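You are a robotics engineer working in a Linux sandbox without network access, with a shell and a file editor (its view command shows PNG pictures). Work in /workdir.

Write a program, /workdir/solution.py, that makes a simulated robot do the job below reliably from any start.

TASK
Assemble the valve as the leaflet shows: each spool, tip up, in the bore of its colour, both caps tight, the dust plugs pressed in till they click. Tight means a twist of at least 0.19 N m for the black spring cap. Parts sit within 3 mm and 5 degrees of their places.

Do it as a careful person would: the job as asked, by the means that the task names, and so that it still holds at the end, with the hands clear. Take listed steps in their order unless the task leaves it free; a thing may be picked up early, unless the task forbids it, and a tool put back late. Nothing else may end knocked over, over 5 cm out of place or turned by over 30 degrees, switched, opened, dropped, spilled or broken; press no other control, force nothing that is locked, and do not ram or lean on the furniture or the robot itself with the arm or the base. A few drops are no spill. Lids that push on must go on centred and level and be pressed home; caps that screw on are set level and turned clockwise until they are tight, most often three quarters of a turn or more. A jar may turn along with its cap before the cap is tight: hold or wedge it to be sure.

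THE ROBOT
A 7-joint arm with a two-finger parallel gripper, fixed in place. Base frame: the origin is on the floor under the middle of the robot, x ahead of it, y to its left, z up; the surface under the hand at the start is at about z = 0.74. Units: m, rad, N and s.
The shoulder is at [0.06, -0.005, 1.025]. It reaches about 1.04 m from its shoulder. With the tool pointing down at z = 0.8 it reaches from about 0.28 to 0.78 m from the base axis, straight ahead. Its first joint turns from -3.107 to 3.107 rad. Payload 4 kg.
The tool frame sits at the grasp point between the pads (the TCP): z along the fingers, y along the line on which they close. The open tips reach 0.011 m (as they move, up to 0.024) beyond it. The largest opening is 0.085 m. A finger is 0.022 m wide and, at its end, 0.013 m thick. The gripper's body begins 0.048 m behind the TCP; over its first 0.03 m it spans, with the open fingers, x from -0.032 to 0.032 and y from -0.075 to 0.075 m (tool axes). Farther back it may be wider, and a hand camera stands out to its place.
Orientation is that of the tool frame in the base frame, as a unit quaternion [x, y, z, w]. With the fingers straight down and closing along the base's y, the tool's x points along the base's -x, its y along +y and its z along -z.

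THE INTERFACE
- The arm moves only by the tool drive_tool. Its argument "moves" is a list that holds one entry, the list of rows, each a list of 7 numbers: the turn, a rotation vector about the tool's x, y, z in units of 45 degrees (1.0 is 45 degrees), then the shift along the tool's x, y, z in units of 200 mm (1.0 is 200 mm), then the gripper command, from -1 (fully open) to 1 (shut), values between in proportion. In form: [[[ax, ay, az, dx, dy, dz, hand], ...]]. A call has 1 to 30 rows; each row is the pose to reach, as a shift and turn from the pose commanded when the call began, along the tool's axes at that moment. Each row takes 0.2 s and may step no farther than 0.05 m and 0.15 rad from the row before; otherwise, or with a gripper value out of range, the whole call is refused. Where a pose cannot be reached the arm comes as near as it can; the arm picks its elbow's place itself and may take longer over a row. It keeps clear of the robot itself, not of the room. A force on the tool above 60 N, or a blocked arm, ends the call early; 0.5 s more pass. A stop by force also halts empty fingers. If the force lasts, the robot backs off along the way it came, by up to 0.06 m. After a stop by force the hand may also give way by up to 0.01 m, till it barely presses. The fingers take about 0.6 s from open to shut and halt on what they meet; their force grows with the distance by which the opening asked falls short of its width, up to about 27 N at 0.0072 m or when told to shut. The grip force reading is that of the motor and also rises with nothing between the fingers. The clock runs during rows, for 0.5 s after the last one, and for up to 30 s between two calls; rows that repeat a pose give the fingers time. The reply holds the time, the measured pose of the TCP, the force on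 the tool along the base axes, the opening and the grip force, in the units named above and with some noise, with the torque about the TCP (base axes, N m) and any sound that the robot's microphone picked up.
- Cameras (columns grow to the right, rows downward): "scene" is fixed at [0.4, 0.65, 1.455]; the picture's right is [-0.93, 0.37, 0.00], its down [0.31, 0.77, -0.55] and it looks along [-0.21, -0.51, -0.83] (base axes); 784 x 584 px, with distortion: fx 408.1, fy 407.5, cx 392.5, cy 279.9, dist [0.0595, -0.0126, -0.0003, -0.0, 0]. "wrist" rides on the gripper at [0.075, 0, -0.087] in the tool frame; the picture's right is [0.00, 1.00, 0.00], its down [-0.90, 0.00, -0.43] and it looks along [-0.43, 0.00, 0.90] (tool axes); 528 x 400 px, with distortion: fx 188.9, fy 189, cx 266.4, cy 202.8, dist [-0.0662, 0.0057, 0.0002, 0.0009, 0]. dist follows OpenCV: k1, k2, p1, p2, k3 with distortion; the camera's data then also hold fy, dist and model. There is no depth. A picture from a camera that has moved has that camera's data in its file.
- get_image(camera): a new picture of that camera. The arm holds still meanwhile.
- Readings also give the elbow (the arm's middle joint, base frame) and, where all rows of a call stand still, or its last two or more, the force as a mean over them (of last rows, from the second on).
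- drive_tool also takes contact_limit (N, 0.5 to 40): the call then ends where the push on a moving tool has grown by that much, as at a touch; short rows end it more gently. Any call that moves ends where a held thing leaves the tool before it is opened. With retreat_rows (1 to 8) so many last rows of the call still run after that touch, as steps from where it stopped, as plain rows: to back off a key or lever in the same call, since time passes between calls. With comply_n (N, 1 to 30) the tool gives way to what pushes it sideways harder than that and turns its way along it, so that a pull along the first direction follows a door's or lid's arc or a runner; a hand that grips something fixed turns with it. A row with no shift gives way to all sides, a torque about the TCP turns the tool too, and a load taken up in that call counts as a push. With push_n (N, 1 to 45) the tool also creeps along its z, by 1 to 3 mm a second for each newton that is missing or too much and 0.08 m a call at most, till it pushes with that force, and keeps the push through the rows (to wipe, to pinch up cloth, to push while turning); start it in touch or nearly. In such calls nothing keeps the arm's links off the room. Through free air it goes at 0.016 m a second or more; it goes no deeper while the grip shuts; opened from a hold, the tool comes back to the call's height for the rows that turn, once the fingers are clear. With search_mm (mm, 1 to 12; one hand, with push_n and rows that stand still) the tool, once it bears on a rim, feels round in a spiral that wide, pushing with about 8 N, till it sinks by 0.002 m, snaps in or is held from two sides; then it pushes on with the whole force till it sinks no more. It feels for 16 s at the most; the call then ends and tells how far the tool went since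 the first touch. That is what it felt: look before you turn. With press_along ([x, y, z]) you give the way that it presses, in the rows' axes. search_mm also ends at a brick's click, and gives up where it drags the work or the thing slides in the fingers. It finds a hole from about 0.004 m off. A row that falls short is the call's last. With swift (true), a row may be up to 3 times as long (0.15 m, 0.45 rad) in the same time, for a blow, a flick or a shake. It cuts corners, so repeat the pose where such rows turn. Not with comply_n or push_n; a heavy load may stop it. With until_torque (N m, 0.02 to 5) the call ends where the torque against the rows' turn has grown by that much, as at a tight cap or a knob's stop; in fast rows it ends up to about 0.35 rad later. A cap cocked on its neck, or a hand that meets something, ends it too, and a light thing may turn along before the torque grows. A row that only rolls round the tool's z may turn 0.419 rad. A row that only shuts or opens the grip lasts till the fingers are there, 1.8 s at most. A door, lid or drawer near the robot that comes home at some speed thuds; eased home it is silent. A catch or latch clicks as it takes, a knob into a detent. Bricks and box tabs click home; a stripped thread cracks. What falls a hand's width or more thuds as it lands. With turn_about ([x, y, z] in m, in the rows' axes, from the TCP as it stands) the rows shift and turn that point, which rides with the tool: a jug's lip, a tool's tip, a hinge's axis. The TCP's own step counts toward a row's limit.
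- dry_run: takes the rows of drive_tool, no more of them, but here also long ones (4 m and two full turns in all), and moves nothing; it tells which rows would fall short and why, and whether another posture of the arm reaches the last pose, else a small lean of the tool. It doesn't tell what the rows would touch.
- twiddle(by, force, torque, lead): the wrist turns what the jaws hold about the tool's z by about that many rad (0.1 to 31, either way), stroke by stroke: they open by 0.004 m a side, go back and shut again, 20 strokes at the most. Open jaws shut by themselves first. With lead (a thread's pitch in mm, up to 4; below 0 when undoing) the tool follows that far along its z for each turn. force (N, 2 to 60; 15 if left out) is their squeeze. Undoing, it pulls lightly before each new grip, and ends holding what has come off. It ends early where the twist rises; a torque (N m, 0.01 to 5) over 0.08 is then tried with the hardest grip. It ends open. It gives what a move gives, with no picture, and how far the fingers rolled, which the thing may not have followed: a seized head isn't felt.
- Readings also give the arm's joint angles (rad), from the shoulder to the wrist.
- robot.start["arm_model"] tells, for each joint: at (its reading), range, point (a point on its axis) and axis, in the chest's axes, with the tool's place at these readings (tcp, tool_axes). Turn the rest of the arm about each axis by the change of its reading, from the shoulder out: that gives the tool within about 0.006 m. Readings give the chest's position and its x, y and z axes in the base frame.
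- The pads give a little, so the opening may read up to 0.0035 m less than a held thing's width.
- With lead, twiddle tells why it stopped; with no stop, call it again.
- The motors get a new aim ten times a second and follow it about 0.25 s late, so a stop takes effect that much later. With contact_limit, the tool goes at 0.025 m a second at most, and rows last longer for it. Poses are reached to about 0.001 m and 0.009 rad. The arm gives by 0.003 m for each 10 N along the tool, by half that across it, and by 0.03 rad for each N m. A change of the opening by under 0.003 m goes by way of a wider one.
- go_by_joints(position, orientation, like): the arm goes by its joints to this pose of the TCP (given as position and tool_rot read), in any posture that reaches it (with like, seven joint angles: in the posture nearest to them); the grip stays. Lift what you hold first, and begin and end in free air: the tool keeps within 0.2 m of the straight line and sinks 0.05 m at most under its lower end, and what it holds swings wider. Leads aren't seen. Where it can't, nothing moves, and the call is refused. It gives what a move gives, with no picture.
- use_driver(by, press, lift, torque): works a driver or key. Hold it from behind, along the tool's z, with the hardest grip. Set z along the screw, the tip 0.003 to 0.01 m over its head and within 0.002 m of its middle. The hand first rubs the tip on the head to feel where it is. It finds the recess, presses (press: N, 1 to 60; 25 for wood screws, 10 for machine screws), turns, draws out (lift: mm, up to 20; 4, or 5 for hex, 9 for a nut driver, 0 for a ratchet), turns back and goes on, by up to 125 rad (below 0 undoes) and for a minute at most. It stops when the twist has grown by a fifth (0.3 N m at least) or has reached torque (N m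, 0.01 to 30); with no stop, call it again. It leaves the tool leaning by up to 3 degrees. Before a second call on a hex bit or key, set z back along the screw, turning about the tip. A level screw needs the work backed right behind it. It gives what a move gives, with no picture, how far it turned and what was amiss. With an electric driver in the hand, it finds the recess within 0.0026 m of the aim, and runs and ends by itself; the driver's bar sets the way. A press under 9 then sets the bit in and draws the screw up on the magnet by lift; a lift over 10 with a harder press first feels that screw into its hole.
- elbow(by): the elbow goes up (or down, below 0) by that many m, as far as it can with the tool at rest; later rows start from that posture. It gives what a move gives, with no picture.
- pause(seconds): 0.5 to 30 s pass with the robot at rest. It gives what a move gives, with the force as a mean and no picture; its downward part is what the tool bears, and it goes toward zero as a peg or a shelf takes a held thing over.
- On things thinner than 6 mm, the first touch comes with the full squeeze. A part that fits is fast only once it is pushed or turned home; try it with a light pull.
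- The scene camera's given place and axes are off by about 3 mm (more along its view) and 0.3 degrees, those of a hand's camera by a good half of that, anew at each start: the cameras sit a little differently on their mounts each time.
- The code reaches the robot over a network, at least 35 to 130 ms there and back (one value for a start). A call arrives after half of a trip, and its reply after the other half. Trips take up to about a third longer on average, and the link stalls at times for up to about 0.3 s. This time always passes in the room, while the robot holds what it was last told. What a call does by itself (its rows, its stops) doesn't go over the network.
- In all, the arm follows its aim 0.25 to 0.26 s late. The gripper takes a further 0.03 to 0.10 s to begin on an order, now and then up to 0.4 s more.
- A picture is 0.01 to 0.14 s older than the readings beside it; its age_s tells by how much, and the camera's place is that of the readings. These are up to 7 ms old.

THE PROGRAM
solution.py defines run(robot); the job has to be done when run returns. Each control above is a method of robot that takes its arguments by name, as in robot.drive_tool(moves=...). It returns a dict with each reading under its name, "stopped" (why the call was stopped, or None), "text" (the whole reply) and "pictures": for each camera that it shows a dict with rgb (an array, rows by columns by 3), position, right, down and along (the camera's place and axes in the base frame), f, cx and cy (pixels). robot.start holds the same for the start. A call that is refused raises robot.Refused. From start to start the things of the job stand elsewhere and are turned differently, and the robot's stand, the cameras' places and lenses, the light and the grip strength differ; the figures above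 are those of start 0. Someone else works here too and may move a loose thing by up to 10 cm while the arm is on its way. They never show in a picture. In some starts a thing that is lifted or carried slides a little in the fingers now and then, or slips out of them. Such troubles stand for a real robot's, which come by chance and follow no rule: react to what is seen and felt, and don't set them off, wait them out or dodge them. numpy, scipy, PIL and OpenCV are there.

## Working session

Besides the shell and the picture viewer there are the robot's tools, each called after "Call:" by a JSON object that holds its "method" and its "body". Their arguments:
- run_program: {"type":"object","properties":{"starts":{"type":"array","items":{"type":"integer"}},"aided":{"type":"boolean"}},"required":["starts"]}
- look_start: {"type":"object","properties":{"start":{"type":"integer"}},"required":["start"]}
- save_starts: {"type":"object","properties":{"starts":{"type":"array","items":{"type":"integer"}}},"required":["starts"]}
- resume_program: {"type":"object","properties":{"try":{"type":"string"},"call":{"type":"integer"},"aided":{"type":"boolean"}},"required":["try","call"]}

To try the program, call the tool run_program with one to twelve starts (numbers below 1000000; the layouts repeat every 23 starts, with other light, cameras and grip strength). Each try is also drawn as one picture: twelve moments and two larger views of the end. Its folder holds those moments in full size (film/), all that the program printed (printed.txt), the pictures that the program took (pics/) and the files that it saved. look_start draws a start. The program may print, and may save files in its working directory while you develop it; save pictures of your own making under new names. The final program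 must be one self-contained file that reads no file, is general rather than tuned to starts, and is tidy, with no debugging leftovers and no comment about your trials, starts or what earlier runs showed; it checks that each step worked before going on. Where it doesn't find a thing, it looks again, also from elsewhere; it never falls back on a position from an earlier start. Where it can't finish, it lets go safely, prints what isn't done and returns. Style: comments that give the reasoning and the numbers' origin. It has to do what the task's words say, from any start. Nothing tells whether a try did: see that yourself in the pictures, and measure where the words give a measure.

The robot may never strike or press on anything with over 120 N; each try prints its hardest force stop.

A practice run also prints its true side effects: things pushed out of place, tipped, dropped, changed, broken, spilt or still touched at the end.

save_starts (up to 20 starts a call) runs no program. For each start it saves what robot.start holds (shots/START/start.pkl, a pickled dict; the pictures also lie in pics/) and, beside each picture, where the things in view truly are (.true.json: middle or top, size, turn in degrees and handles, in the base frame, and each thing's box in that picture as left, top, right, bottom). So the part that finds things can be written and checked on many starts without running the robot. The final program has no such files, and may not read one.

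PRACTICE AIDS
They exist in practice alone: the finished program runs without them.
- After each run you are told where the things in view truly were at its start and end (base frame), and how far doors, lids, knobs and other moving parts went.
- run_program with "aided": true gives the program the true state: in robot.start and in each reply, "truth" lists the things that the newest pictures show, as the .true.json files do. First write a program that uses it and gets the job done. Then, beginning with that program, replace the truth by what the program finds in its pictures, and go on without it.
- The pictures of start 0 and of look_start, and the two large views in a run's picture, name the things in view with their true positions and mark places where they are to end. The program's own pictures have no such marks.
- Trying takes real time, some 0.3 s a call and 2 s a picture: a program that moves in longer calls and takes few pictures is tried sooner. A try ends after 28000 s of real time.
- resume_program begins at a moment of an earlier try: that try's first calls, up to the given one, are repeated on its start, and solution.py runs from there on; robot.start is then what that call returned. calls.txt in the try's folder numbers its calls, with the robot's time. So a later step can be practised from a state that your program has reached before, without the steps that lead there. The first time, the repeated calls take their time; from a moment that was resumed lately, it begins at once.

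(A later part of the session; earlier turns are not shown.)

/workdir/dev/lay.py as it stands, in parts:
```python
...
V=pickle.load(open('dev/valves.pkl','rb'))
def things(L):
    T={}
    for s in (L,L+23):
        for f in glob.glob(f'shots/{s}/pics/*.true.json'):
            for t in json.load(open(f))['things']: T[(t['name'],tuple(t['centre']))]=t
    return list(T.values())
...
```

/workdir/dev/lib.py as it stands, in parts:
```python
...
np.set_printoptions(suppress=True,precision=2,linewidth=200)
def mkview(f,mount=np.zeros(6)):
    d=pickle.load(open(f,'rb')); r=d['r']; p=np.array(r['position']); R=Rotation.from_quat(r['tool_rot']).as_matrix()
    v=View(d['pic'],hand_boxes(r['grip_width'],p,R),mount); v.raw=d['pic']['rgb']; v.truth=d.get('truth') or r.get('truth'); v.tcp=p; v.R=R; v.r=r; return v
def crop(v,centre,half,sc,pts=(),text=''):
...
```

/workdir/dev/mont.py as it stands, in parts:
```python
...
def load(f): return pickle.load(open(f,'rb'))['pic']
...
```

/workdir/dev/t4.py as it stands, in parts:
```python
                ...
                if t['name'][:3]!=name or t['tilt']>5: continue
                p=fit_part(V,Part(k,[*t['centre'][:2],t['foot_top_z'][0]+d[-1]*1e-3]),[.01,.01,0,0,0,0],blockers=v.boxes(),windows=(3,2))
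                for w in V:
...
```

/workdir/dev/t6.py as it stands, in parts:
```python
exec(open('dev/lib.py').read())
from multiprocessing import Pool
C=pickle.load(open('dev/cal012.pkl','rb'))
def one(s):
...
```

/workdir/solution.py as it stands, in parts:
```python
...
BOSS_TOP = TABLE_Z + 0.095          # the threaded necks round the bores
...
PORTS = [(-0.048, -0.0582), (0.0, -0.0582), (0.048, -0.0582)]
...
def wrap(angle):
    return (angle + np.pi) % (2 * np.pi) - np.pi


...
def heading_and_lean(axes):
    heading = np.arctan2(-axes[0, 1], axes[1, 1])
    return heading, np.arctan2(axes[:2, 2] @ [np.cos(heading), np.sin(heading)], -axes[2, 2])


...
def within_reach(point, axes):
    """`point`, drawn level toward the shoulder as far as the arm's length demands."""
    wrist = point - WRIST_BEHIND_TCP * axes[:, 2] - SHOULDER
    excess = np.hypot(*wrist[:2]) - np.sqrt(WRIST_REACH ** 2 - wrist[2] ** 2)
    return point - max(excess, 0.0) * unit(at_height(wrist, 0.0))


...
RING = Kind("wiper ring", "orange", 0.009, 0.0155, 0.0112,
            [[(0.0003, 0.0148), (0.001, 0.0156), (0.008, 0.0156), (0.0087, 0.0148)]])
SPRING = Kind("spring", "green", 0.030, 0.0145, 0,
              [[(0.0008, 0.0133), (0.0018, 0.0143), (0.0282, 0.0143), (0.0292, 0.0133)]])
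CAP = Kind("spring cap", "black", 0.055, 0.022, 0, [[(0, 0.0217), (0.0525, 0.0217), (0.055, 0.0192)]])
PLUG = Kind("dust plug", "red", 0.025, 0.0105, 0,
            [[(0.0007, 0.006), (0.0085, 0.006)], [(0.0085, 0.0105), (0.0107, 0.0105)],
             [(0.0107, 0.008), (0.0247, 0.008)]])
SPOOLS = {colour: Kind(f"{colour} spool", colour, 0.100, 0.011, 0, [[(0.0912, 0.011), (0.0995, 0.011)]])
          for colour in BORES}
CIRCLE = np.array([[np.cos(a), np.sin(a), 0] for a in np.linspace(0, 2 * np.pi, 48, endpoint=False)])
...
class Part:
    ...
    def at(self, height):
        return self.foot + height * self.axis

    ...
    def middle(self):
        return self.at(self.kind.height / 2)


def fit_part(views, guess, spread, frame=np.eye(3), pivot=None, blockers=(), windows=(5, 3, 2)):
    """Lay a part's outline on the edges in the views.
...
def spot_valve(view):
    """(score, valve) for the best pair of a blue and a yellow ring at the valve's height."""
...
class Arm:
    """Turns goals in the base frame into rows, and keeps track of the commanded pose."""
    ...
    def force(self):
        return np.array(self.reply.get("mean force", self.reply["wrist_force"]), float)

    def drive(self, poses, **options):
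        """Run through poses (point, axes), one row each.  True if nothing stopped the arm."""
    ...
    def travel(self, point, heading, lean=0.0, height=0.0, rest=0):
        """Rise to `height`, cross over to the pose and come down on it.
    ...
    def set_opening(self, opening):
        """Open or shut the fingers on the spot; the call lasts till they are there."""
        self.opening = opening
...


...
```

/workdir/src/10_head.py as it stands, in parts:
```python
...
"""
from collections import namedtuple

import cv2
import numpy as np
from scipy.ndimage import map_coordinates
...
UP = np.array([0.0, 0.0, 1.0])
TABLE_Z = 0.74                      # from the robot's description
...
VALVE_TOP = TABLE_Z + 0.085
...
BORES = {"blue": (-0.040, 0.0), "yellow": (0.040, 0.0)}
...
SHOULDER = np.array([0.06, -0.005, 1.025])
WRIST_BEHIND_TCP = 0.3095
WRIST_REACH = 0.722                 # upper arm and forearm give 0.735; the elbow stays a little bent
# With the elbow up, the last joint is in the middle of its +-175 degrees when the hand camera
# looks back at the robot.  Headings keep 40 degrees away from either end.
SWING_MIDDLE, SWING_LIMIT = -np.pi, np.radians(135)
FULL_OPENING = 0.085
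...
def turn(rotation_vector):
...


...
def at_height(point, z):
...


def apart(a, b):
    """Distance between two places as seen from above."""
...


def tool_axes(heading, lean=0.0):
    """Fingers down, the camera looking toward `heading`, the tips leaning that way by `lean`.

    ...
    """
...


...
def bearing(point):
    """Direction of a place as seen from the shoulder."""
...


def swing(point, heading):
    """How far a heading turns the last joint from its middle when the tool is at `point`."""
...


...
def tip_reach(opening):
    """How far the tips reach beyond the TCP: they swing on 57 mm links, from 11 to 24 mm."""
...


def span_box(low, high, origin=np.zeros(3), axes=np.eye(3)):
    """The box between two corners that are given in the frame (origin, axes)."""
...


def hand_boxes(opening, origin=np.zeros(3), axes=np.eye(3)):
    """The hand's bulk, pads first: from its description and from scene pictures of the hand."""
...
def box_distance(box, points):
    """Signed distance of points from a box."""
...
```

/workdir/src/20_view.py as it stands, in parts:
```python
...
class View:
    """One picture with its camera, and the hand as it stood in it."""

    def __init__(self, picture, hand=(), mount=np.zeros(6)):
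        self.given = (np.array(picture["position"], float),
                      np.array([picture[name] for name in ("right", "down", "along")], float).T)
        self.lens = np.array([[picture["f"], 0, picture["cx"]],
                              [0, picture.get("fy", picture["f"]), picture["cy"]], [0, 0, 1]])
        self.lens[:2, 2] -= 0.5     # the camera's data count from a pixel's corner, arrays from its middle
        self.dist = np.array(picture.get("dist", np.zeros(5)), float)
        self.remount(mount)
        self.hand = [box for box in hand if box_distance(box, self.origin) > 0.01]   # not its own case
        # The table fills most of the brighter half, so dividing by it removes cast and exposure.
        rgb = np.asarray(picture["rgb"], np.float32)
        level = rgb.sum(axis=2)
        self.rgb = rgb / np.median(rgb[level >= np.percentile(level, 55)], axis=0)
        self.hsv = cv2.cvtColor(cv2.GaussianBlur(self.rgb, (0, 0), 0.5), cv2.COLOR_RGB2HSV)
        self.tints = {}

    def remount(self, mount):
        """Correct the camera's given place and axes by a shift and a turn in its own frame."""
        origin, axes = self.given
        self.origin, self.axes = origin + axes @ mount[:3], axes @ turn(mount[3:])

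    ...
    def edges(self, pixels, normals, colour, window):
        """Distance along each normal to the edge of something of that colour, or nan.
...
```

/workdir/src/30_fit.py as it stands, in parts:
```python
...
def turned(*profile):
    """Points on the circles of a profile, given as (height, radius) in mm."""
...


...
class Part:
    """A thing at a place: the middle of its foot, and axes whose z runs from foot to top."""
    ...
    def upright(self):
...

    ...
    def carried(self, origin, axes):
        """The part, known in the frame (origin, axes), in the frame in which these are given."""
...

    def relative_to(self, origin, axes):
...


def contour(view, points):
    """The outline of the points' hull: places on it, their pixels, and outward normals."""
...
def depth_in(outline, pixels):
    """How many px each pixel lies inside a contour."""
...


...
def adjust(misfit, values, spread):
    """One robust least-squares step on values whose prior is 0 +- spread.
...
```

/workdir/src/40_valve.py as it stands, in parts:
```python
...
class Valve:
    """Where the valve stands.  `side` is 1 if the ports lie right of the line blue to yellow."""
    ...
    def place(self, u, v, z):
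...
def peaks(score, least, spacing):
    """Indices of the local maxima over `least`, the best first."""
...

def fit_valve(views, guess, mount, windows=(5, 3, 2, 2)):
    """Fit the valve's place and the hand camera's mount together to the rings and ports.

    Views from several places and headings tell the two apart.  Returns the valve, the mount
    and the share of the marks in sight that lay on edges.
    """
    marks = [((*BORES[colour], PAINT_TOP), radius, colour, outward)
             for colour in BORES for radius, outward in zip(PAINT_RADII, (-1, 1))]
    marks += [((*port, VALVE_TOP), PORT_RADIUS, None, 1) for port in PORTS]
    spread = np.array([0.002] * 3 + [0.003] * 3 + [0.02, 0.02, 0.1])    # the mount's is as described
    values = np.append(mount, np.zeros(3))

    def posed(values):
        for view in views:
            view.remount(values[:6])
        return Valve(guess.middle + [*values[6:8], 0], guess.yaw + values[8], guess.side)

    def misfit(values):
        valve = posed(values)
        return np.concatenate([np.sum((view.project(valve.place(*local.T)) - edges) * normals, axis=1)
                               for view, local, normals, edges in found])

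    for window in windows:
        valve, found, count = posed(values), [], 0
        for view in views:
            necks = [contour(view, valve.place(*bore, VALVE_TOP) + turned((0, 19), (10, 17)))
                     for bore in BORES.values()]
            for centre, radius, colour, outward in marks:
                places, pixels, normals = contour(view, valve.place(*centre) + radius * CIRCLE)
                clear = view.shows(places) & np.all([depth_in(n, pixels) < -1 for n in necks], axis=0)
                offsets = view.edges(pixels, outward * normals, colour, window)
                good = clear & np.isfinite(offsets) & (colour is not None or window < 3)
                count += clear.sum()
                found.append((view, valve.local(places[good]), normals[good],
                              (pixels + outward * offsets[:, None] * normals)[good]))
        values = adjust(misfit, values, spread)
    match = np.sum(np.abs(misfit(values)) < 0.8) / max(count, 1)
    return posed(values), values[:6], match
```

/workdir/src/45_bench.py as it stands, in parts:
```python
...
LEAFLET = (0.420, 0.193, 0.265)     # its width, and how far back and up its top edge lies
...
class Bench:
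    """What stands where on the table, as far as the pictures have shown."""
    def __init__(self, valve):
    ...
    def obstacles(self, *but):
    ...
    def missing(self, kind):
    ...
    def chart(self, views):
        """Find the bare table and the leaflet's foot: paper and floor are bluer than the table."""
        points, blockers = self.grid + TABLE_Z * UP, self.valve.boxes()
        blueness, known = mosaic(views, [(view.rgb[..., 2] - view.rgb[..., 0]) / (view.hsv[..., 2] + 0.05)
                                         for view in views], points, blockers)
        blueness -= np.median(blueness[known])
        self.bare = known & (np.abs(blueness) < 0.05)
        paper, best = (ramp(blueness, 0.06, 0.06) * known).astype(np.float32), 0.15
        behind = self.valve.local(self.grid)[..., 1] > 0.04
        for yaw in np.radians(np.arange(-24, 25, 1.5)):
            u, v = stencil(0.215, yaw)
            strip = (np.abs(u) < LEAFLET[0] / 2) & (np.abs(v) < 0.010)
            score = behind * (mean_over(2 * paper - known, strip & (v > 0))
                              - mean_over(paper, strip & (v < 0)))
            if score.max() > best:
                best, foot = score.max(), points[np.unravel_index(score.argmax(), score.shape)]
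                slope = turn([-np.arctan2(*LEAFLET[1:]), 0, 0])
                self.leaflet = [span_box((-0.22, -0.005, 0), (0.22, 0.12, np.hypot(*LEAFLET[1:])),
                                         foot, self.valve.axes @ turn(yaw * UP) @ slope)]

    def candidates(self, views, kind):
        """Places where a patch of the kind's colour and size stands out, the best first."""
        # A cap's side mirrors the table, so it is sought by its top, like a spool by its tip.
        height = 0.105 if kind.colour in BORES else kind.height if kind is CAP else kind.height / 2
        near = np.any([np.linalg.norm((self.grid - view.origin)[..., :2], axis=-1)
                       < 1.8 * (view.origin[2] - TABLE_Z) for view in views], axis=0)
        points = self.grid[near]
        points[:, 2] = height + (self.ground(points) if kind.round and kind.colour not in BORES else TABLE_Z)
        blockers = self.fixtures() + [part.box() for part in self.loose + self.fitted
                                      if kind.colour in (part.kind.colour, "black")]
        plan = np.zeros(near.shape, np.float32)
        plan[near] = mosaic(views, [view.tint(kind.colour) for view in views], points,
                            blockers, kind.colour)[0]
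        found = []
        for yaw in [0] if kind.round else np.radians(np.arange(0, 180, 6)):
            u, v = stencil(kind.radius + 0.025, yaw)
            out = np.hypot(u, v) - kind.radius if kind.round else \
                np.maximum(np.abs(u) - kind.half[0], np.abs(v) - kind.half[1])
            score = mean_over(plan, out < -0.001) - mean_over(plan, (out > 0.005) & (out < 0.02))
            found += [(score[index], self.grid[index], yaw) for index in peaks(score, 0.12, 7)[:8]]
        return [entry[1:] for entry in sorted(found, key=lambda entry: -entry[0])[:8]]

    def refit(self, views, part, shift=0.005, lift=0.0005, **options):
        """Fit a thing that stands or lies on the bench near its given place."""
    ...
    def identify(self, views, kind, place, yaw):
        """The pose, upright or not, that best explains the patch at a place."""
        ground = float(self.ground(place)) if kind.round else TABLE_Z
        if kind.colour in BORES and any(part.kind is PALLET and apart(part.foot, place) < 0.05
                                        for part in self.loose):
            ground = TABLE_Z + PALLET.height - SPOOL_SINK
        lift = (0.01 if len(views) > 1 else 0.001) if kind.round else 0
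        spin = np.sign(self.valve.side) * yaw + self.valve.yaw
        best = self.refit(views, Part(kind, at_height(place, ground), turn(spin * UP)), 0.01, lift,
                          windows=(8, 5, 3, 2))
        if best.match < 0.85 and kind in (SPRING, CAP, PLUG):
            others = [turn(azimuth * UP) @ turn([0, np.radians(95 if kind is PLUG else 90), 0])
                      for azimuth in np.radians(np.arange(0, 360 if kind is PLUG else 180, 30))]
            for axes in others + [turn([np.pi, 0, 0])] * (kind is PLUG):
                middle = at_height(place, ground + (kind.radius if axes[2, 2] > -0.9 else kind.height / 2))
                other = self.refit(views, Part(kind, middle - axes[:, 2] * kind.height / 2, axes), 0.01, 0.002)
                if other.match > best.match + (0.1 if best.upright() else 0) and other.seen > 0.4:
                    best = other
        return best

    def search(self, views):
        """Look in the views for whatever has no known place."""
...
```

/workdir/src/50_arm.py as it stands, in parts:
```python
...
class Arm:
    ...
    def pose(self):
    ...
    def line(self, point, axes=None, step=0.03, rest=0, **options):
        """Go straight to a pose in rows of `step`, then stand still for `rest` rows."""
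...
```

```bash
cd /workdir && python3 - <<'E'
s=open('/workdir/src/45_bench.py').read()
s=s.replace("""        # A cap's side mirrors""","""        spools = [part.foot for part in self.loose if part.kind.colour in BORES]
        if kind is PALLET and len(spools) == 2 and abs(apart(*spools) - 0.070) < 0.005:
            return [(np.mean(spools, axis=0), np.arctan2(*(spools[1] - spools[0])[1::-1]))]
        # A cap's side mirrors""")
s=s.replace("found += [(score[index], self.grid[index], yaw) for index in peaks(score, 0.12, 7)[:8]]","found += [(score[index], self.grid[index], self.valve.yaw + self.valve.side * yaw)\n                      for index in peaks(score, 0.12, 7)[:8]]")
s=s.replace("""        spin = np.sign(self.valve.side) * yaw + self.valve.yaw
""","").replace("turn(spin * UP)","turn(yaw * UP)")
s=s.rstrip('\n')+'''

    def update(self, views):
        """Follow what the views show: keep what stands where it stood, and seek the rest."""
        for part in list(self.loose):
            now = self.refit(views, part, 0.003, windows=(4, 2))
            if now.seen > 0.5 and now.match < 0.35:
                self.loose.remove(part)
            elif now.seen > 0.3 and now.match > 0.5 and any(
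                    apart(view.origin, part.middle) < 0.2 for view in views):
                part.__init__(part.kind, now.foot, now.axes)
        self.search(views)


'''
open('/workdir/src/45_bench.py','w').write(s)
s=open('/workdir/src/40_valve.py').read()
s=s.replace('''def fit_valve(views, guess, mount, windows=(5, 3, 2, 2)):
    """Fit the valve's place and the hand camera's mount together to the rings and ports.

    Views from several places and headings tell the two apart.  Returns the valve, the mount
    and the share of the marks in sight that lay on edges.
    """''','''def fit_valve(views, guess, mount, spread, covers=(), windows=(5, 3, 2, 2)):
    """Fit the valve's place and the hand camera's mount together to the rings and ports.

    `spread` is the doubt in the mount's six values and in the valve's x, y and yaw; views from
    several places and headings tell the two apart.  `covers` are parts that may hide marks.
    Returns the valve, the mount and the share of the marks in sight that lay on edges.
    """''')
s=s.replace("""    spread = np.array([0.002] * 3 + [0.003] * 3 + [0.02, 0.02, 0.1])    # the mount's is as described
    values = np.append(mount, np.zeros(3))
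""","""    bulks = [guess.place(*bore, VALVE_TOP) + turned((0, 19), (10, 17)) for bore in BORES.values()]
    bulks += [part.at(np.array([[[0]], [[part.kind.height]]])) + part.kind.radius * CIRCLE @ part.axes.T
              for part in covers]
    values = np.zeros(9)
""")
s=s.replace("view.remount(values[:6])","view.remount(mount + values[:6])")
s=s.replace("""            necks = [contour(view, valve.place(*bore, VALVE_TOP) + turned((0, 19), (10, 17)))
                     for bore in BORES.values()]
""","""            hidden = [contour(view, bulk.reshape(-1, 3)) for bulk in bulks]
""")
s=s.replace("np.all([depth_in(n, pixels) < -1 for n in necks], axis=0)","np.all([depth_in(h, pixels) < -1 for h in hidden], axis=0)")
s=s.replace("values = adjust(misfit, values, spread)","values = adjust(misfit, values, np.maximum(spread, 1e-6))")
s=s.replace("return posed(values), values[:6], match","return posed(values), mount + values[:6], match")
open('/workdir/src/40_valve.py','w').write(s)
s=open('/workdir/src/50_arm.py').read()
s=s.rstrip('\n')+'''

    def centre(self, point, axes=None, lever=np.zeros(3), tolerance=0.0003, tries=5):
        """Bring a point that rides on the tool, `lever` from the TCP, over `point`.

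        The joints stick and slip by up to a millimetre, but the readings show what is left.
        """
        axes = self.aim_axes if axes is None else axes
        self.line(point - axes @ lever, axes, step=0.006, rest=1)
        for _ in range(tries):
            tcp, now = self.pose()
            miss = point - tcp - now @ lever
            if np.hypot(*miss[:2]) < tolerance and abs(miss[2]) < 0.001:
                break
            self.line(self.aim + 0.8 * miss, rest=1)


'''
open('/workdir/src/50_arm.py','w').write(s)
E
cat > src/60_plan.py <<'E'
# ---------------------------------------------------------------------------- grips

# Where the pads take each kind: its width there, and the heights over its foot at which the tips
# may end, the best first.  They leave room for the seat: a spool sinks 74 mm into its bore, and a
# plug's tips stay over its flange.
HOLDS = {SPOOLS["blue"]: (0.022, [0.077]), SPOOLS["yellow"]: (0.022, [0.077]),
         RING: (0.031, [0.002, 0.0045]), SPRING: (0.029, [0.005, 0.017]),
         CAP: (0.044, [0.026, 0.036]), PLUG: (0.016, [0.012, 0.016])}
PAD_HALF_WIDTH = 0.011
LEANS = np.radians([0, -7, 7, -14, 14, -21, 21, -28, 28, -35, 35])
SWINGS = np.linspace(-SWING_LIMIT, SWING_LIMIT, 37)

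Grip = namedtuple("Grip", "point heading lean opening room")


@lru_cache(maxsize=None)
def hand_skin(opening):
    """Points on the hand's boxes, 4 mm apart on the pads and 10 mm elsewhere."""
    points = []
    for index, box in enumerate(hand_boxes(opening)):
        counts = np.ceil(2 * box.half / (0.004 if index < 2 else 0.010)).astype(int) + 1
        grid = np.stack(np.meshgrid(*(np.linspace(-1, 1, n) for n in counts)), axis=-1).reshape(-1, 3)
        points.append(box.centre + grid[np.abs(grid).max(axis=1) == 1] * box.half)
    points = np.concatenate(points)
    return points[points[:, 2] > -0.18]


def room_for_hand(point, axes, opening, obstacles):
    """The least distance from the hand to anything.

    Everything here is widest at its foot, so the way straight down to a pose has no less room.
    """
    skin = hand_skin(round(opening, 3))
    points = point + skin @ axes.T
    room = points[skin[:, 2] < -0.02, 2].min() - TABLE_Z
    for box in obstacles:
        if box_distance(box, point) < 0.2:
            room = min(room, box_distance(box, points).min())
    return room


def reachable(point, axes):
    """Whether the arm gets to a pose, neither stretched nor folded to its limits."""
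    wrist = point - WRIST_BEHIND_TCP * axes[:, 2] - SHOULDER
    return np.linalg.norm(wrist) < WRIST_REACH and np.hypot(*wrist[:2]) > WRIST_NEAREST


def roomiest(choices, obstacles):
    """Of (cost, point, heading, lean, opening), the cheapest once want of room is priced in."""
    best, least = None, np.inf
    for cost, point, heading, lean, opening in sorted(choices, key=lambda choice: choice[0]):
        if cost >= least:
            break
        axes = tool_axes(heading, lean)
        if reachable(point, axes) and reachable(point + 0.05 * UP, axes):
            room = room_for_hand(point, axes, opening, obstacles)
            # Room counts up to 8 mm, and far more below the 2.5 mm that the arm may stray.
            cost += 150 * max(0.008 - room, 0) + 1500 * max(0.0025 - room, 0)
            if cost < least:
                best, least = Grip(point, heading, lean, opening, room), cost
    return best


def plan_grip(part, obstacles):
    """How to take an upright part: fingers down if there is room and reach, else leaning."""
    width, heights = HOLDS[part.kind]
    choices = []
    for lean, spin, (rank, height), offset, gap in product(
            LEANS, SWINGS, enumerate(heights), (0, -0.005, 0.005), (0.008, 0.003)):
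        if lean and offset:
            continue
        heading = bearing(part.foot) + SWING_MIDDLE + spin
        # A leaning pad meets the part near its lower corner, so that it still covers some height.
        offset += 0.75 * PAD_HALF_WIDTH * np.sin(2 * lean)
        rise = height + (PAD_HALF_WIDTH - abs(offset)) * abs(np.sin(lean))
        point = part.at(rise) - tool_axes(heading, lean) @ [offset, 0, tip_reach(width)]
        cost = 4 * abs(lean) + 0.15 * abs(spin) + 0.8 * rank + 0.5 * (gap < 0.005) + 0.9 * bool(offset and not lean)
        choices.append((cost, point, heading, lean, min(width + 2 * gap, FULL_OPENING)))
    return roomiest(choices, obstacles)


def plan_placing(held, foot, obstacles):
    """How to hold the hand so that a held part, known in the tool's frame, stands at `foot`."""
    lean = -np.arctan2(held.axis[0], -held.axis[2])
    choices = []
    for spin in SWINGS:
        heading = bearing(foot) + SWING_MIDDLE + spin
        choices.append((0.15 * abs(spin), foot - tool_axes(heading, lean) @ held.foot, heading, lean,
                        HOLDS[held.kind][0] + 0.010))
    return roomiest(choices, obstacles)


E
python3 - <<'E'
s=open('/workdir/src/10_head.py').read()
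s=s.replace("from collections import namedtuple\n","from collections import namedtuple\nfrom functools import lru_cache\nfrom itertools import product\n")
s=s.replace("# With the elbow up, the last","WRIST_NEAREST = 0.25                # the elbow folds no farther\n# With the elbow up, the last")
open('/workdir/src/10_head.py','w').write(s)
E
cat > dev/t9.py <<'E'
exec(open('dev/lib.py').read())
import lay
KN={'red':PLUG,'ora':RING,'gre':SPRING,'bla':CAP,'blu':SPOOLS['blue'],'yel':SPOOLS['yellow'],'dus':RACK,'gra':PALLET}
C=pickle.load(open('dev/cal012.pkl','rb'))
A=tool_axes(0.3,0.4); h=Part(RING,[0,0,0]).relative_to(np.zeros(3),A); print(-np.arctan2(h.axis[0],-h.axis[2]), (A@[.011,0,0])[2])
for L in range(23):
    if L in C: _,mid,yaw,_,T=C[L]
    else:
        _,b,y=lay.V[L]; mid=(b+y)/2; yaw=np.round(np.arctan2(*(y-b)[::-1])/(np.pi/4))*np.pi/4; T=lay.things(L)
    b=Bench(Valve(mid,yaw)); o=''; t0=time.time()
    for t in T:
        k=KN.get(t['name'][:3])
        if k and t['tilt']<5 and all(apart(p.foot,t['centre'])>.003 for p in b.loose): b.loose.append(Part(k,[*t['centre'][:2],t['foot_top_z'][0]],turn(np.radians(t['yaw'])*UP)))
        if t['name']=='leaflet':
            R=turn(np.radians(t['yaw'])*UP); b.leaflet=[span_box((-0.22,-0.005,0),(0.22,0.12,.328),at_height(t['centre'],.74)+R@[0,-.0925,0],R@turn([-np.arctan2(*LEAFLET[1:]),0,0]))]
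    for k in (SPOOLS['blue'],SPOOLS['yellow'],RING,SPRING,CAP,PLUG):
        for p in [p for p in b.loose if p.kind is k]:
            g=plan_grip(p,b.obstacles(p)); b.loose.remove(p)
            if g is None: o+=f' {k.name}: NONE r={apart(p.foot,SHOULDER):.3f}'
            elif g.lean or g.room<.006: o+=f' | {k.name} r{apart(p.foot,SHOULDER):.2f} lean{np.degrees(g.lean):.0f} sw{np.degrees(swing(g.point,g.heading)):.0f} room{g.room*1e3:.1f}'
            if k.colour in BORES: b.fitted.append(Part(k,b.valve.place(*BORES[k.colour],.761)))
    print(L,'%.0fs'%(time.time()-t0),o)
E
python3 dev/t9.py
```

```text
0.39999999999999997 -0.004283601765395154
0 1s 
1 1s  | blue spool r0.78 lean-21 sw0 room24.2 | yellow spool r0.82 lean-28 sw0 room56.2 | spring r0.78 lean-14 sw0 room15.3
2 1s  | blue spool r0.73 lean-7 sw0 room21.9 | yellow spool r0.74 lean-14 sw0 room56.3 | spring cap r0.73 lean-7 sw0 room43.3
3 1s  | blue spool r0.74 lean-14 sw0 room24.9 | yellow spool r0.75 lean-14 sw0 room56.3 | spring cap r0.79 lean-14 sw0 room48.5
4 1s 
5 1s  | blue spool r0.72 lean-7 sw0 room39.6 | yellow spool r0.78 lean-21 sw0 room56.3 | wiper ring r0.49 lean-7 sw-68 room8.1
6 1s  | dust plug r0.52 lean7 sw0 room10.7
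7 1s  | wiper ring r0.85 lean-28 sw0 room36.7
8 1s  | blue spool r0.71 lean-7 sw0 room28.5 | yellow spool r0.76 lean-14 sw0 room56.3 | dust plug r0.73 lean-7 sw0 room61.1
9 2s  | yellow spool r0.71 lean-7 sw0 room56.4 | wiper ring r0.84 lean-28 sw0 room36.7 | dust plug r0.49 lean-7 sw-53 room3.5
10 2s  | spring cap r0.43 lean-7 sw23 room3.4
11 1s  | wiper ring r0.50 lean-7 sw15 room8.0 | spring cap r0.77 lean-14 sw0 room49.7 | dust plug r0.81 lean-21 sw0 room56.6
12 1s  | yellow spool r0.74 lean-14 sw0 room137.8
13 1s  | wiper ring r0.79 lean-14 sw0 room42.6
14 1s  | wiper ring r0.81 lean-21 sw0 room39.9 | dust plug r0.61 lean7 sw0 room5.4
15 1s  | blue spool r0.76 lean-14 sw0 room22.0 | yellow spool r0.76 lean-14 sw0 room56.3
16 1s  | wiper ring r0.76 lean-14 sw0 room24.5
17 1s  | blue spool r0.72 lean-7 sw0 room30.9 | yellow spool r0.78 lean-21 sw0 room134.8 | spring r0.75 lean-7 sw0 room43.8
18 1s  | yellow spool r0.70 lean-7 sw0 room56.4 | wiper ring r0.78 lean-14 sw0 room20.7
19 2s  | yellow spool r0.74 lean-7 sw0 room136.9 | spring r0.62 lean7 sw0 room5.4
20 1s  | blue spool r0.74 lean-14 sw0 room21.6 | yellow spool r0.74 lean-14 sw0 room64.3 | wiper ring r0.79 lean-14 sw0 room42.6 | spring r0.52 lean-7 sw-15 room11.3
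21 1s  | spring r0.73 lean-7 sw0 room22.2 | spring cap r0.72 lean-7 sw0 room68.4 | dust plug r0.67 lean7 sw0 room12.0
22 4s  | blue spool r0.74 lean-14 sw0 room23.5 | yellow spool r0.75 lean-14 sw0 room137.8 | wiper ring r0.72 lean0 sw-30 room-1.6
```

```bash
cd /workdir && cat > src/70_job.py <<'E'
# ---------------------------------------------------------------------------- the job

CLEAR_HEIGHT = 0.897                # 1 cm over a cap that rests on its thread, the tallest thing here

# Places of the hand camera in the valve's frame (u, v, z), its heading against u and its lean.
# The high ones show the table; the low ones, turned a quarter apart, calibrate the camera.
OVERVIEWS = [(0.25, 0.02, 1.11, -90, -0.05), (0.0, -0.11, 1.08, -90, -0.25), (-0.25, 0.02, 1.11, -90, -0.05)]
CLOSE_VIEWS = [(-0.07, -0.05, 0.99, 15, 0), (-0.02, 0.0, 0.97, -55, 0),
               (0.02, 0.07, 0.99, -125, 0), (0.06, -0.05, 0.98, -195, 0)]

# For each kind, the height of its foot when it meets its seat's mouth and when it is home.
SEATS = {SPOOLS["blue"]: (BOSS_TOP, 0.761), SPOOLS["yellow"]: (BOSS_TOP, 0.761),
         RING: (0.861, BOSS_TOP), SPRING: (0.861, 0.844), CAP: (0.874, 0.831), PLUG: (VALVE_TOP, 0.8165)}
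STEPS = [(SPOOLS[colour], bore) for colour, bore in BORES.items()] \
    + [(kind, bore) for kind in (RING, SPRING, CAP) for bore in BORES.values()] \
    + [(PLUG, port) for port in PORTS]


class Trouble(Exception):
    """A step didn't work; the text says what was seen or felt."""


class Job:
    def __init__(self, robot):
        self.robot, self.arm = robot, Arm(robot)
        self.mount = np.zeros(6)
        self.bench = None
        self.held = None            # the part in the fingers, in the tool's frame
        origin, axes = View(robot.start["pictures"]["wrist"]).given
        tcp, tool = self.arm.pose()
        self.camera_place, self.camera_axes = (origin - tcp) @ tool, tool.T @ axes

    # ---- looking

    def look(self):
        """A picture from the hand; the tool's pose in it follows from the camera's."""
        view = View(self.robot.get_image(camera="wrist")["pictures"]["wrist"], self.mount)
        axes = view.given[1] @ self.camera_axes.T
        view.hold(view.given[0] - axes @ self.camera_place, axes, self.arm.reply["grip_width"])
        return view

    def look_from(self, valve, u, v, z, heading, lean):
        heading = valve.yaw + valve.side * np.radians(heading)
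        camera = valve.place(u, v, z)
        heading -= swing(camera, heading) - np.clip(swing(camera, heading), -SWING_LIMIT, SWING_LIMIT)
        self.arm.travel(camera - tool_axes(heading, lean) @ self.camera_place, heading, lean,
                        CLEAR_HEIGHT + 0.025, rest=3)
        return self.look()

    def survey(self):
        """Find the valve, calibrate the hand camera on it, and chart the table."""
        score, valve = max((spot_valve(View(picture)) for picture in self.robot.start["pictures"].values()),
                           key=lambda found: found[0])
        self.arm.set_opening(FULL_OPENING)
        views = [self.look_from(valve, *OVERVIEWS[0])]
        self.arm.reply = self.robot.elbow(by=0.2)
        views += [self.look_from(valve, *place) for place in OVERVIEWS[1:]]
        valve = spot_valve(views[1])[1]
        views += [self.look_from(valve, *place) for place in CLOSE_VIEWS]
        spread = [0.002] * 3 + [0.003] * 3 + [0.01, 0.01, 0.05]
        valve, mount, _ = fit_valve(views[3:], valve, self.mount, spread)
        valve, self.mount, match = fit_valve(views, valve, mount, spread)
        self.bench = Bench(valve)
        self.bench.chart(views)
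        self.bench.search(views)

    # ---- taking

    def take(self, kind):
        """Grip a loose part of that kind and lift it."""
        arm, bench = self.arm, self.bench
        for _ in range(4):
            parts = [part for part in bench.loose if part.kind is kind and part.upright()]
            if not parts:
                raise Trouble(f"no {kind.name} in sight")
            part = min(parts, key=lambda part: apart(part.foot, bench.valve.middle))
            grip = plan_grip(part, bench.obstacles(part))
            arm.opening = grip.opening
            above = at_height(grip.point, max(CLEAR_HEIGHT, grip.point[2] + 0.05))
            arm.travel(above, grip.heading, grip.lean, CLEAR_HEIGHT + 0.025, rest=3)
            before = part.foot
            bench.update([self.look()])
            if part in bench.loose and apart(part.foot, before) < 0.004:
                break
        else:
            raise Trouble(f"the {kind.name} wasn't where it had been seen")
        point = grip.point + part.foot - before
        axes = tool_axes(grip.heading, grip.lean)
        poses = [(within_reach(at_height(point, z), axes), axes)
                 for z in np.arange(arm.aim[2] - 0.01, point[2] + 0.012, -0.01)]
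        if not arm.drive(poses, contact_limit=6):
            raise Trouble("the hand touched something on its way down")
        arm.centre(point + 0.012 * UP, tolerance=0.0007, tries=2) if False else None
        if not arm.line(point, step=0.004, contact_limit=6):
            raise Trouble("the hand touched something on its way down")
        arm.centre(point, tolerance=0.0006, tries=3)
        width = arm.set_opening(0.0)
        if abs(width - HOLDS[kind][0]) > 0.005:
            raise Trouble(f"the fingers shut to {width} m")
        view = self.look()
        held = part.relative_to(view.tcp, view.tool)
        held = Part(kind, held.foot * [1, 0, 1], held.axes)
        self.held = self.measure(view, held, [0.002, 0.0005, 0.0002, 0, 0, 0])
        bench.loose.remove(part)
        arm.line(arm.aim + 0.03 * UP, step=0.005)

    def measure(self, view, held, spread):
        """The held part in the tool's frame, as a picture shows it."""
        part = held.carried(view.tcp, view.tool)
        heading = heading_and_lean(view.tool)[0]
        frame = turn(heading * UP)
        pivot = view.tcp + 0.012 * view.tool[:, 2]
        now = fit_part([view], part, spread, frame=frame, pivot=pivot)
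        held = now.relative_to(view.tcp, view.tool)
        held.match, held.seen = now.match, now.seen
        return held

    # ---- fitting

    def carry(self, foot):
        """Bring the held part over its seat."""
        arm = self.arm
        grip = plan_placing(self.held, foot, self.bench.obstacles())
        drop = -(tool_axes(grip.heading, grip.lean) @ self.held.foot)[2]
        mouth = SEATS[self.held.kind][0]
        arm.travel(at_height(grip.point, mouth + 0.012 + drop), grip.heading, grip.lean,
                   CLEAR_HEIGHT + max(drop, 0.025), rest=3)

    def foot_now(self):
        return self.held.carried(*self.arm.pose()).foot

    def ease_down(self, z, tare, limit=3.0, step=0.0007):
        """Lower the held part's foot to z in small steps, giving way to what pushes it aside."""
        arm = self.arm
        blocked = 0
        for _ in range(40):
            push = arm.force() - tare
            if self.foot_now()[2] < z:
                return True
            aside = push * [1, 1, 0]
            give = 0.0001 * aside if np.linalg.norm(aside) > 0.8 else np.zeros(3)
            blocked += push[2] > limit
            if blocked >= 3 or (push[2] > limit and not give.any()):
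                return False
            arm.line(arm.aim + give - (push[2] <= limit) * step * UP, rest=3)
        return False

    def fit(self, kind, place):
        arm, bench = self.arm, self.bench
        mouth, home = SEATS[kind]
        self.carry(bench.valve.place(*place, home))
        for attempt in range(6):
            view = self.look()
            self.held = self.measure(view, self.held, [0.0003, 0.0003, 0.001, 0, 0.01, 0])
            valve, _, match = fit_valve([view], bench.valve, self.mount, [0] * 6 + [0.0004, 0.0004, 0],
                                        bench.fitted + [self.held.carried(view.tcp, view.tool)], (3, 2))
            heading = heading_and_lean(arm.aim_axes)[0]
            axes = tool_axes(heading, -np.arctan2(self.held.axis[0], -self.held.axis[2]))
            offset = turn(heading * UP) @ [[0, 0, 0], [0, 0, 0], [0.0008, 0, 0], [-0.0008, 0, 0], [0, 0.0008, 0], [0, -0.0008, 0]][attempt]
            self.target = valve.place(*place, mouth)
            arm.centre(self.target + offset + 0.0015 * UP, axes, self.held.foot)
            arm.line(arm.aim, rest=4)
            tare = arm.force()
            if self.ease_down(mouth - 0.003, tare):
                break
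            arm.line(arm.aim + 0.012 * UP, step=0.004, rest=2)
        else:
            raise Trouble(f"the {kind.name} didn't go in")
        for _ in range(3):
            rest = self.foot_now()[2] - home - 0.002
            if rest > 0.001 and not arm.line(arm.aim - rest * UP, step=0.003, contact_limit=4):
                self.ease_down(self.foot_now()[2] - 0.003, tare, 5)
        self.ease_down(home - 0.003, tare, 25 if kind is PLUG else 4)
        if kind is CAP:
            self.screw(place)
        arm.set_opening(HOLDS[kind][0] + 0.010)
        self.held = None
        arm.line(at_height(arm.aim, max(CLEAR_HEIGHT + 0.025, arm.aim[2] + 0.035)), step=0.008, rest=2)
        view = self.look()
        part = fit_part([view], Part(kind, valve.place(*place, home)), [0.001, 0.001, 0.003, 0, 0, 0])
        bench.fitted.append(Part(kind, bench.valve.place(*place, home)))
        self.result = part

    def screw(self, place):
        arm = self.arm
        for _ in range(3):
            arm.reply = self.robot.twiddle(by=12, force=25, torque=0.3, lead=2)
            arm.aim, arm.aim_axes = arm.pose()
            self.twiddled(arm.reply)
            if arm.reply["stopped"]:
                break

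    def twiddled(self, reply):
        pass

    def run(self):
        self.survey()
        for kind, place in STEPS:
            self.take(kind)
            self.fit(kind, place)


def run(robot):
    Job(robot).run()
E
python3 - <<'E'
s=open('/workdir/src/20_view.py').read()
s=s.replace("def __init__(self, picture, hand=(), mount=np.zeros(6)):","def __init__(self, picture, mount=np.zeros(6)):")
s=s.replace("""        self.hand = [box for box in hand if box_distance(box, self.origin) > 0.01]   # not its own case
""","""        self.tcp, self.tool, self.hand = None, None, []
""")
s=s.replace("""    def remount(""",'''    def hold(self, tcp, tool, opening):
        """Note the tool's pose in this picture, and the hand's boxes but for the camera's own."""
        self.tcp, self.tool = tcp, tool
        self.hand = [box for box in hand_boxes(opening, tcp, tool) if box_distance(box, self.origin) > 0.01]

    def remount(''')
open('/workdir/src/20_view.py','w').write(s)
s=open('/workdir/dev/lib.py').read()
s=s.replace("v=View(d['pic'],hand_boxes(r['grip_width'],p,R),mount);","v=View(d['pic'],d.get('mount',mount) if mount is None else mount); v.hold(*d.get('tool',(p,R)),r['grip_width']); v.d=d;").replace("def mkview(f,mount=np.zeros(6)):","def mkview(f,mount=None):")
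open('/workdir/dev/lib.py','w').write(s)
E
cat > dev/wrap.py <<'E'


# ======== dev logging (never in the final file)
import pickle, traceback, functools, time as _time
np.set_printoptions(suppress=True, precision=2, linewidth=200)
_LOG = []; _N = [0]; _J = [None]; _DEPTH = [0]
def log(*a):
    j = _J[0]
    _LOG.append(f"{j.arm.reply['clock'] if j else 0:6.1f} " + ' '.join(str(x) for x in a))
def _fmt(x):
    if isinstance(x, Part): return f"<{x.kind.name} {x.foot*1e3} ax{x.axis[:2]*1e3} m{x.match:.2f} s{x.seen:.2f}>"
    if isinstance(x, Kind): return x.name
    if isinstance(x, View): return f"pic{getattr(x,'n','')}"
    if isinstance(x, Valve): return f"<valve {x.middle[:2]*1e3} {np.degrees(x.yaw):.2f}>"
    if isinstance(x, Grip): return f"<grip {x.point*1e3} sw{np.degrees(swing(x.point,x.heading)):.0f} lean{np.degrees(x.lean):.1f} op{x.opening*1e3:.0f} room{x.room*1e3:.1f}>"
    if isinstance(x, np.ndarray): return str(x*1e3) if x.size < 7 else '..'
    if isinstance(x, (float, np.floating)): return f"{x:.4f}"
    if isinstance(x, (tuple, list)): return '(' + ','.join(_fmt(y) for y in x[:8] if not isinstance(y, Box)) + ')'
    return str(x)[:60] if isinstance(x, (int, bool, str, np.bool_, type(None))) else ''
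def _wrap(owner, name, enter=False):
    f = getattr(owner, name, None) if owner else globals().get(name)
    if f is None: return
    def g(*a, **k):
        if enter: log('>>', name, *[_fmt(x) for x in a])
        try: r = f(*a, **k)
        except Exception as e:
            log('!!', name, repr(e)); raise
        if r is not None or not enter: log('  ', name, '->', _fmt(r))
        return r
    setattr(owner, name, g) if owner else globals().__setitem__(name, g)
class _Robot:
    def __init__(s, r): s._r = r; s.start = r.start; s.Refused = r.Refused; s.truth = r.start.get('truth'); s.pic = None
    def __getattr__(s, name):
        def call(**k):
            r = getattr(s._r, name)(**k)
            if r.get('truth'): s.truth = r['truth']
            if name == 'get_image': s.pic = list(r['pictures'].values())[0]
            elif name != 'drive_tool': log(name, k, '|', r['stopped'], '|', _extra(r), r.get('position'))
            return r
        return call
def _extra(r):
    known = ('clock','position','tool_rot','wrist_force','torque','grip_width','grip_force','joint','elbow','chest','stopped','mean force','truth')
    return ' | '.join(l for l in r['text'].split('\n') if not l.startswith(known))[:400]
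_drive = Arm.drive
def _d(self, poses, **k):
    ok = _drive(self, poses, **k); j = _J[0]; p, R = self.pose(); r = self.reply
    ft = ''
    if j and j.held is not None and getattr(j, 'target', None) is not None and apart(p, j.target) < 0.07:
        h = turn(heading_and_lean(R)[0] * UP); ft = f"foot{(j.held.carried(p, R).foot - j.target) @ h * 1e3} Fh{self.force() @ h}"
    log(f"     d{len(poses)}", k or '', f"z{p[2]:.4f} err{(p-poses[-1][0])*1e3 if poses else ''}" , ft or f"F{self.force()}", f"w{r['grip_width']}", (r['stopped'] or '')[:50], _extra(r))
    return ok
Arm.drive = _d
_look = Job.look
def _l(self):
    v = _look(self); v.n = _N[0]; _N[0] += 1; log('   pic', v.n)
    pickle.dump({'pic': self.robot.pic, 'r': self.arm.reply, 'truth': self.robot.truth, 'mount': self.mount, 'tool': (v.tcp, v.tool),
                 'held': None if self.held is None else (self.held.kind.name, self.held.foot, self.held.axes),
                 'valve': self.bench and (self.bench.valve.middle, self.bench.valve.yaw), 'leaflet': self.bench and [tuple(b) for b in self.bench.leaflet],
                 'loose': self.bench and [(p.kind.name, p.foot, p.axes) for p in self.bench.loose],
                 'fitted': self.bench and [(p.kind.name, p.foot, p.axes) for p in self.bench.fitted]}, open(f'{v.n:03d}.pkl', 'wb'))
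    return v
Job.look = _l
for _n in ('plan_grip', 'plan_placing', 'fit_valve', 'plan_upending', 'plan_parking'): _wrap(None, _n)
for _n in [n for n in vars(Job) if not n.startswith('_') and n not in ('look', 'look_from', 'foot_now', 'run', 'twiddled', 'push')]:
    _wrap(Job, _n, enter=_n not in ('measure',))
_search = Bench.search
def _s(self, views):
    before = list(self.loose); _search(self, views)
    for p in self.loose:
        if p not in before: log('   found', _fmt(p))
    m = [k.name for k in STOCK if self.missing(k) > 0]
    if m: log('   missing', m)
Bench.search = _s
_init = Job.__init__
def _i(self, robot): _init(self, robot); _J[0] = self
Job.__init__ = _i
_run = run
def run(robot):
    t = _time.time(); c = _time.process_time(); R = _Robot(robot)
    try: _run(R)
    except Exception:
        log(traceback.format_exc()); print(traceback.format_exc()[-700:])
    finally:
        log('real', round(_time.time() - t), 'cpu', round(_time.process_time() - c))
        open('log.txt', 'w').write('\n'.join(_LOG))
E
cat > build.sh <<'E'
#!/bin/sh
cd /workdir; if [ "$1" = final ]; then cat src/*.py > solution.py; else cat src/*.py dev/wrap.py $1 > solution.py; fi; python3 -m py_compile solution.py && wc -l solution.py
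E
chmod +x build.sh; ./build.sh
```

```text
1166 solution.py
```

Call:
{"method": "run_program", "body": {"starts": [4,0], "aided": true}}

```text
start 4: the program ran to its end; ended at 297 s after 185 calls; force stops 0; side effects: none; picture: runs/013_start4/film.png
truly, at the start (base frame, m): blue-tipped spool middle [0.406, 0.54, 0.803], turned -69.0 degrees; orange wiper ring middle [0.38, 0.448, 0.744], turned -30.0 degrees; green spring middle [0.59, 0.403, 0.755], turned 3.0 degrees; yellow-tipped spool middle [0.381, 0.606, 0.803], turned -69.0 degrees; orange wiper ring middle [0.28, 0.329, 0.744], turned -79.0 degrees; green spring middle [0.218, 0.4, 0.755], turned -154.0 degrees; black spring cap middle [0.481, 0.072, 0.767], turned -137.0 degrees; black spring cap middle [0.614, -0.054, 0.767], turned -65.0 degrees; red dust plug middle [0.41, 0.233, 0.752], turned -115.0 degrees; red dust plug middle [0.717, 0.188, 0.752], turned -13.0 degrees; red dust plug middle [0.707, 0.066, 0.752], turned -78.0 degrees; graded spool pallet middle [0.394, 0.573, 0.757], turned -69.0 degrees
truly, at the end (base frame, m): blue-tipped spool middle [0.487, 0.36, 0.811], turned -86.0 degrees; orange wiper ring middle [0.487, 0.36, 0.839], turned -43.0 degrees; green spring middle [0.543, 0.428, 0.755], turned 2.0 degrees; yellow-tipped spool middle [0.544, 0.303, 0.811], turned -99.0 degrees; orange wiper ring middle [0.544, 0.304, 0.839], turned -103.0 degrees; green spring middle [0.218, 0.4, 0.755], turned -154.0 degrees; black spring cap middle [0.481, 0.072, 0.767], turned -137.0 degrees; black spring cap middle [0.614, -0.054, 0.767], turned -65.0 degrees; red dust plug middle [0.41, 0.233, 0.752], turned -115.0 degrees; red dust plug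 middle [0.717, 0.188, 0.752], turned -13.0 degrees; red dust plug middle [0.707, 0.066, 0.752], turned -78.0 degrees; leaflet middle [0.749, 0.447, 0.873], turned -43.0 degrees; graded spool pallet middle [0.394, 0.573, 0.757], turned -69.0 degrees; dust plug rack middle [0.569, 0.074, 0.749], turned -45.0 degrees
Traceback (most recent call last):
  File "solution.py", line 1161, in run
    try: _run(R)
         ~~~~^^^
  File "solution.py", line 1081, in run
    Job(robot).run()
    ~~~~~~~~~~~~~~^^
  File "solution.py", line 1076, in run
    self.take(kind)
    ~~~~~~~~~^^^^^^
  File "solution.py", line 1106, in g
    try: r = f(*a, **k)
             ~^^^^^^^^^
  File "solution.py", line 976, in take
    raise Trouble(f"the fingers shut to {width} m")
<run_path>.Trouble: the fingers shut to 0.0001 m

start 0: the program ran to its end; ended at 999 s after 558 calls; force stops 0; side effects: none; picture: runs/013_start0/film.png
truly, at the start (base frame, m): blue-tipped spool middle [0.31, 0.611, 0.803], turned -18.0 degrees; orange wiper ring middle [0.182, 0.478, 0.744], turned 90.0 degrees; green spring middle [0.578, 0.305, 0.755], turned -4.0 degrees; yellow-tipped spool middle [0.243, 0.633, 0.803], turned -18.0 degrees; orange wiper ring middle [0.095, 0.559, 0.744], turned 76.0 degrees; green spring middle [0.302, 0.348, 0.755], turned -143.0 degrees; black spring cap middle [0.509, 0.437, 0.767], turned -142.0 degrees; black spring cap middle [0.369, 0.24, 0.767], turned 155.0 degrees; red dust plug middle [0.292, 0.446, 0.752], turned 43.0 degrees; red dust plug middle [0.557, 0.236, 0.752], turned -171.0 degrees; red dust plug middle [0.722, 0.17, 0.752], turned 96.0 degrees; dust plug rack middle [0.498, 0.145, 0.749], turned -45.0 degrees
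truly, at the end (base frame, m): yellow-tipped spool middle [0.405, 0.61, 0.751], turned 111.0 degrees; black spring cap middle [0.416, 0.431, 0.853], turned -117.0 degrees; black spring cap middle [0.473, 0.374, 0.852], turned 157.0 degrees; red dust plug middle [0.37, 0.395, 0.829], turned 82.0 degrees; red dust plug middle [0.404, 0.361, 0.829], turned -145.0 degrees; red dust plug middle [0.438, 0.327, 0.829], turned 120.0 degrees; dust plug rack middle [0.498, 0.145, 0.749], turned -45.0 degrees; leaflet middle [0.595, 0.643, 0.873], turned -38.0 degrees; graded spool pallet middle [0.277, 0.622, 0.757], turned -18.0 degrees
```

```bash
cd /workdir
tail -1 runs/013_start0/log.txt; echo; grep -v '  d[0-9]' runs/013_start0/log.txt | cut -c1-260 | grep -v -e found -e '>> carry' -e '>> ease' | sed -n 9,75p
```

```text
 998.5 real 1057 cpu 21
  36.0    pic 6
  36.0    fit_valve -> (<valve [445.54 402.43] -45.03>,[ 0.87  0.69 -0.31  0.3  -0.47  0.39],0.9577)
  36.0    fit_valve -> (<valve [445.51 402.43] -44.98>,[ 0.53  0.69 -0.26  0.33  1.52 -0.03],0.9621)
  36.0 >> take  blue spool
  36.0    plan_grip -> <grip [310.69 611.36 853.91] sw0 lean0.0 op38 room20.6>
  50.1    pic 7
  56.0    pic 8
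  56.0    measure -> <blue spool [ -1.48  -0.16 101.26] ax[4.62 0.5 ] m0.96 s0.64>
  58.1 >> fit  blue spool (-0.0400,0.0000)
  58.1    plan_placing -> <grip [417.97 431.38 862.26] sw0 lean-0.3 op32 room4.0>
  62.6    pic 9
  62.6    measure -> <blue spool [ -1.51  -0.13 101.36] ax[4.14 0.5 ] m0.53 s0.65>
  62.6    fit_valve -> (<valve [445.61 402.29] -44.98>,[ 0.53  0.69 -0.26  0.33  1.52 -0.03],0.9633)
  81.2    ease_down -> True
  89.6    ease_down -> True
  96.1    ease_down -> True
 107.5    ease_down -> True
 145.6    ease_down -> False
 149.5    pic 10
 149.5 >> take  yellow spool
 149.5    plan_grip -> <grip [244.22 633.29 853.66] sw0 lean0.0 op38 room56.1>
 153.2    pic 11
 160.8    pic 12
 160.8    measure -> <yellow spool [ -1.13  -0.21 100.43] ax[ 2.72 -0.02] m0.92 s0.63>
 163.1 >> fit  yellow spool (0.0400,0.0000)
 163.1    plan_placing -> <grip [474.57 374.58 861.44] sw0 lean-0.2 op32 room3.2>
 167.4    pic 13
 167.4    measure -> <yellow spool [ -1.13  -0.21 100.42] ax[2.77 0.01] m0.00 s0.00>
 167.4    fit_valve -> (<valve [445.57 402.87] -44.98>,[ 0.53  0.69 -0.26  0.33  1.52 -0.03],0.9508)
 184.8    ease_down -> True
 203.6    ease_down -> False
 207.9    pic 14
 207.9 >> take  wiper ring
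 207.9    plan_grip -> <grip [183.27 478.37 765.4 ] sw-0 lean0.0 op47 room43.1>
 212.5    pic 15
 223.2    pic 16
 223.2    measure -> <wiper ring [-1.39 -0.05 24.74] ax[4.63 3.68] m0.90 s0.80>
 225.3 >> fit  wiper ring (-0.0400,0.0000)
 225.3    plan_placing -> <grip [418.06 431.65 859.75] sw0 lean-0.3 op41 room4.4>
 230.1    pic 17
 230.1    measure -> <wiper ring [-1.26 -0.24 24.34] ax[15.08  3.69] m0.86 s0.79>
 230.1    fit_valve -> (<valve [445.57 402.27] -44.98>,[ 0.53  0.69 -0.26  0.33  1.52 -0.03],0.9881)
 247.4    ease_down -> False
 249.1    pic 18
 249.1    measure -> <wiper ring [-1.25 -0.25 24.24] ax[19.94  3.75] m0.87 s0.79>
 249.1    fit_valve -> (<valve [445.63 402.37] -44.98>,[ 0.53  0.69 -0.26  0.33  1.52 -0.03],0.9961)
 262.2    ease_down -> True
 271.0    ease_down -> False
 275.1    pic 19
 275.1 >> take  wiper ring
 275.1    plan_grip -> <grip [ 95.31 558.74 764.91] sw-0 lean0.0 op47 room45.7>
 280.0    pic 20
 289.8    pic 21
 289.8    measure -> <wiper ring [-1.19 -0.03 25.  ] ax[5.55 4.83] m0.89 s0.80>
 291.9 >> fit  wiper ring (0.0400,0.0000)
 291.9    plan_placing -> <grip [474.6  374.84 860.01] sw0 lean-0.3 op41 room4.5>
 297.9    pic 22
 297.9    measure -> <wiper ring [-0.9  -0.18 24.49] ax[17.63  4.75] m0.99 s0.81>
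 297.9    fit_valve -> (<valve [445.61 402.55] -44.98>,[ 0.53  0.69 -0.26  0.33  1.52 -0.03],0.9588)
 312.5    ease_down -> True
 322.6    ease_down -> False
 326.7    pic 23
 326.7 >> take  spring
 326.7    plan_grip -> <grip [303.39 348.43 768.04] sw-0 lean0.0 op45 room20.6>
 330.4    pic 24
 342.5    pic 25
 342.5    measure -> <spring [-2.45  0.26 28.59] ax[ 1.95 -1.1 ] m0.97 s0.55>
```

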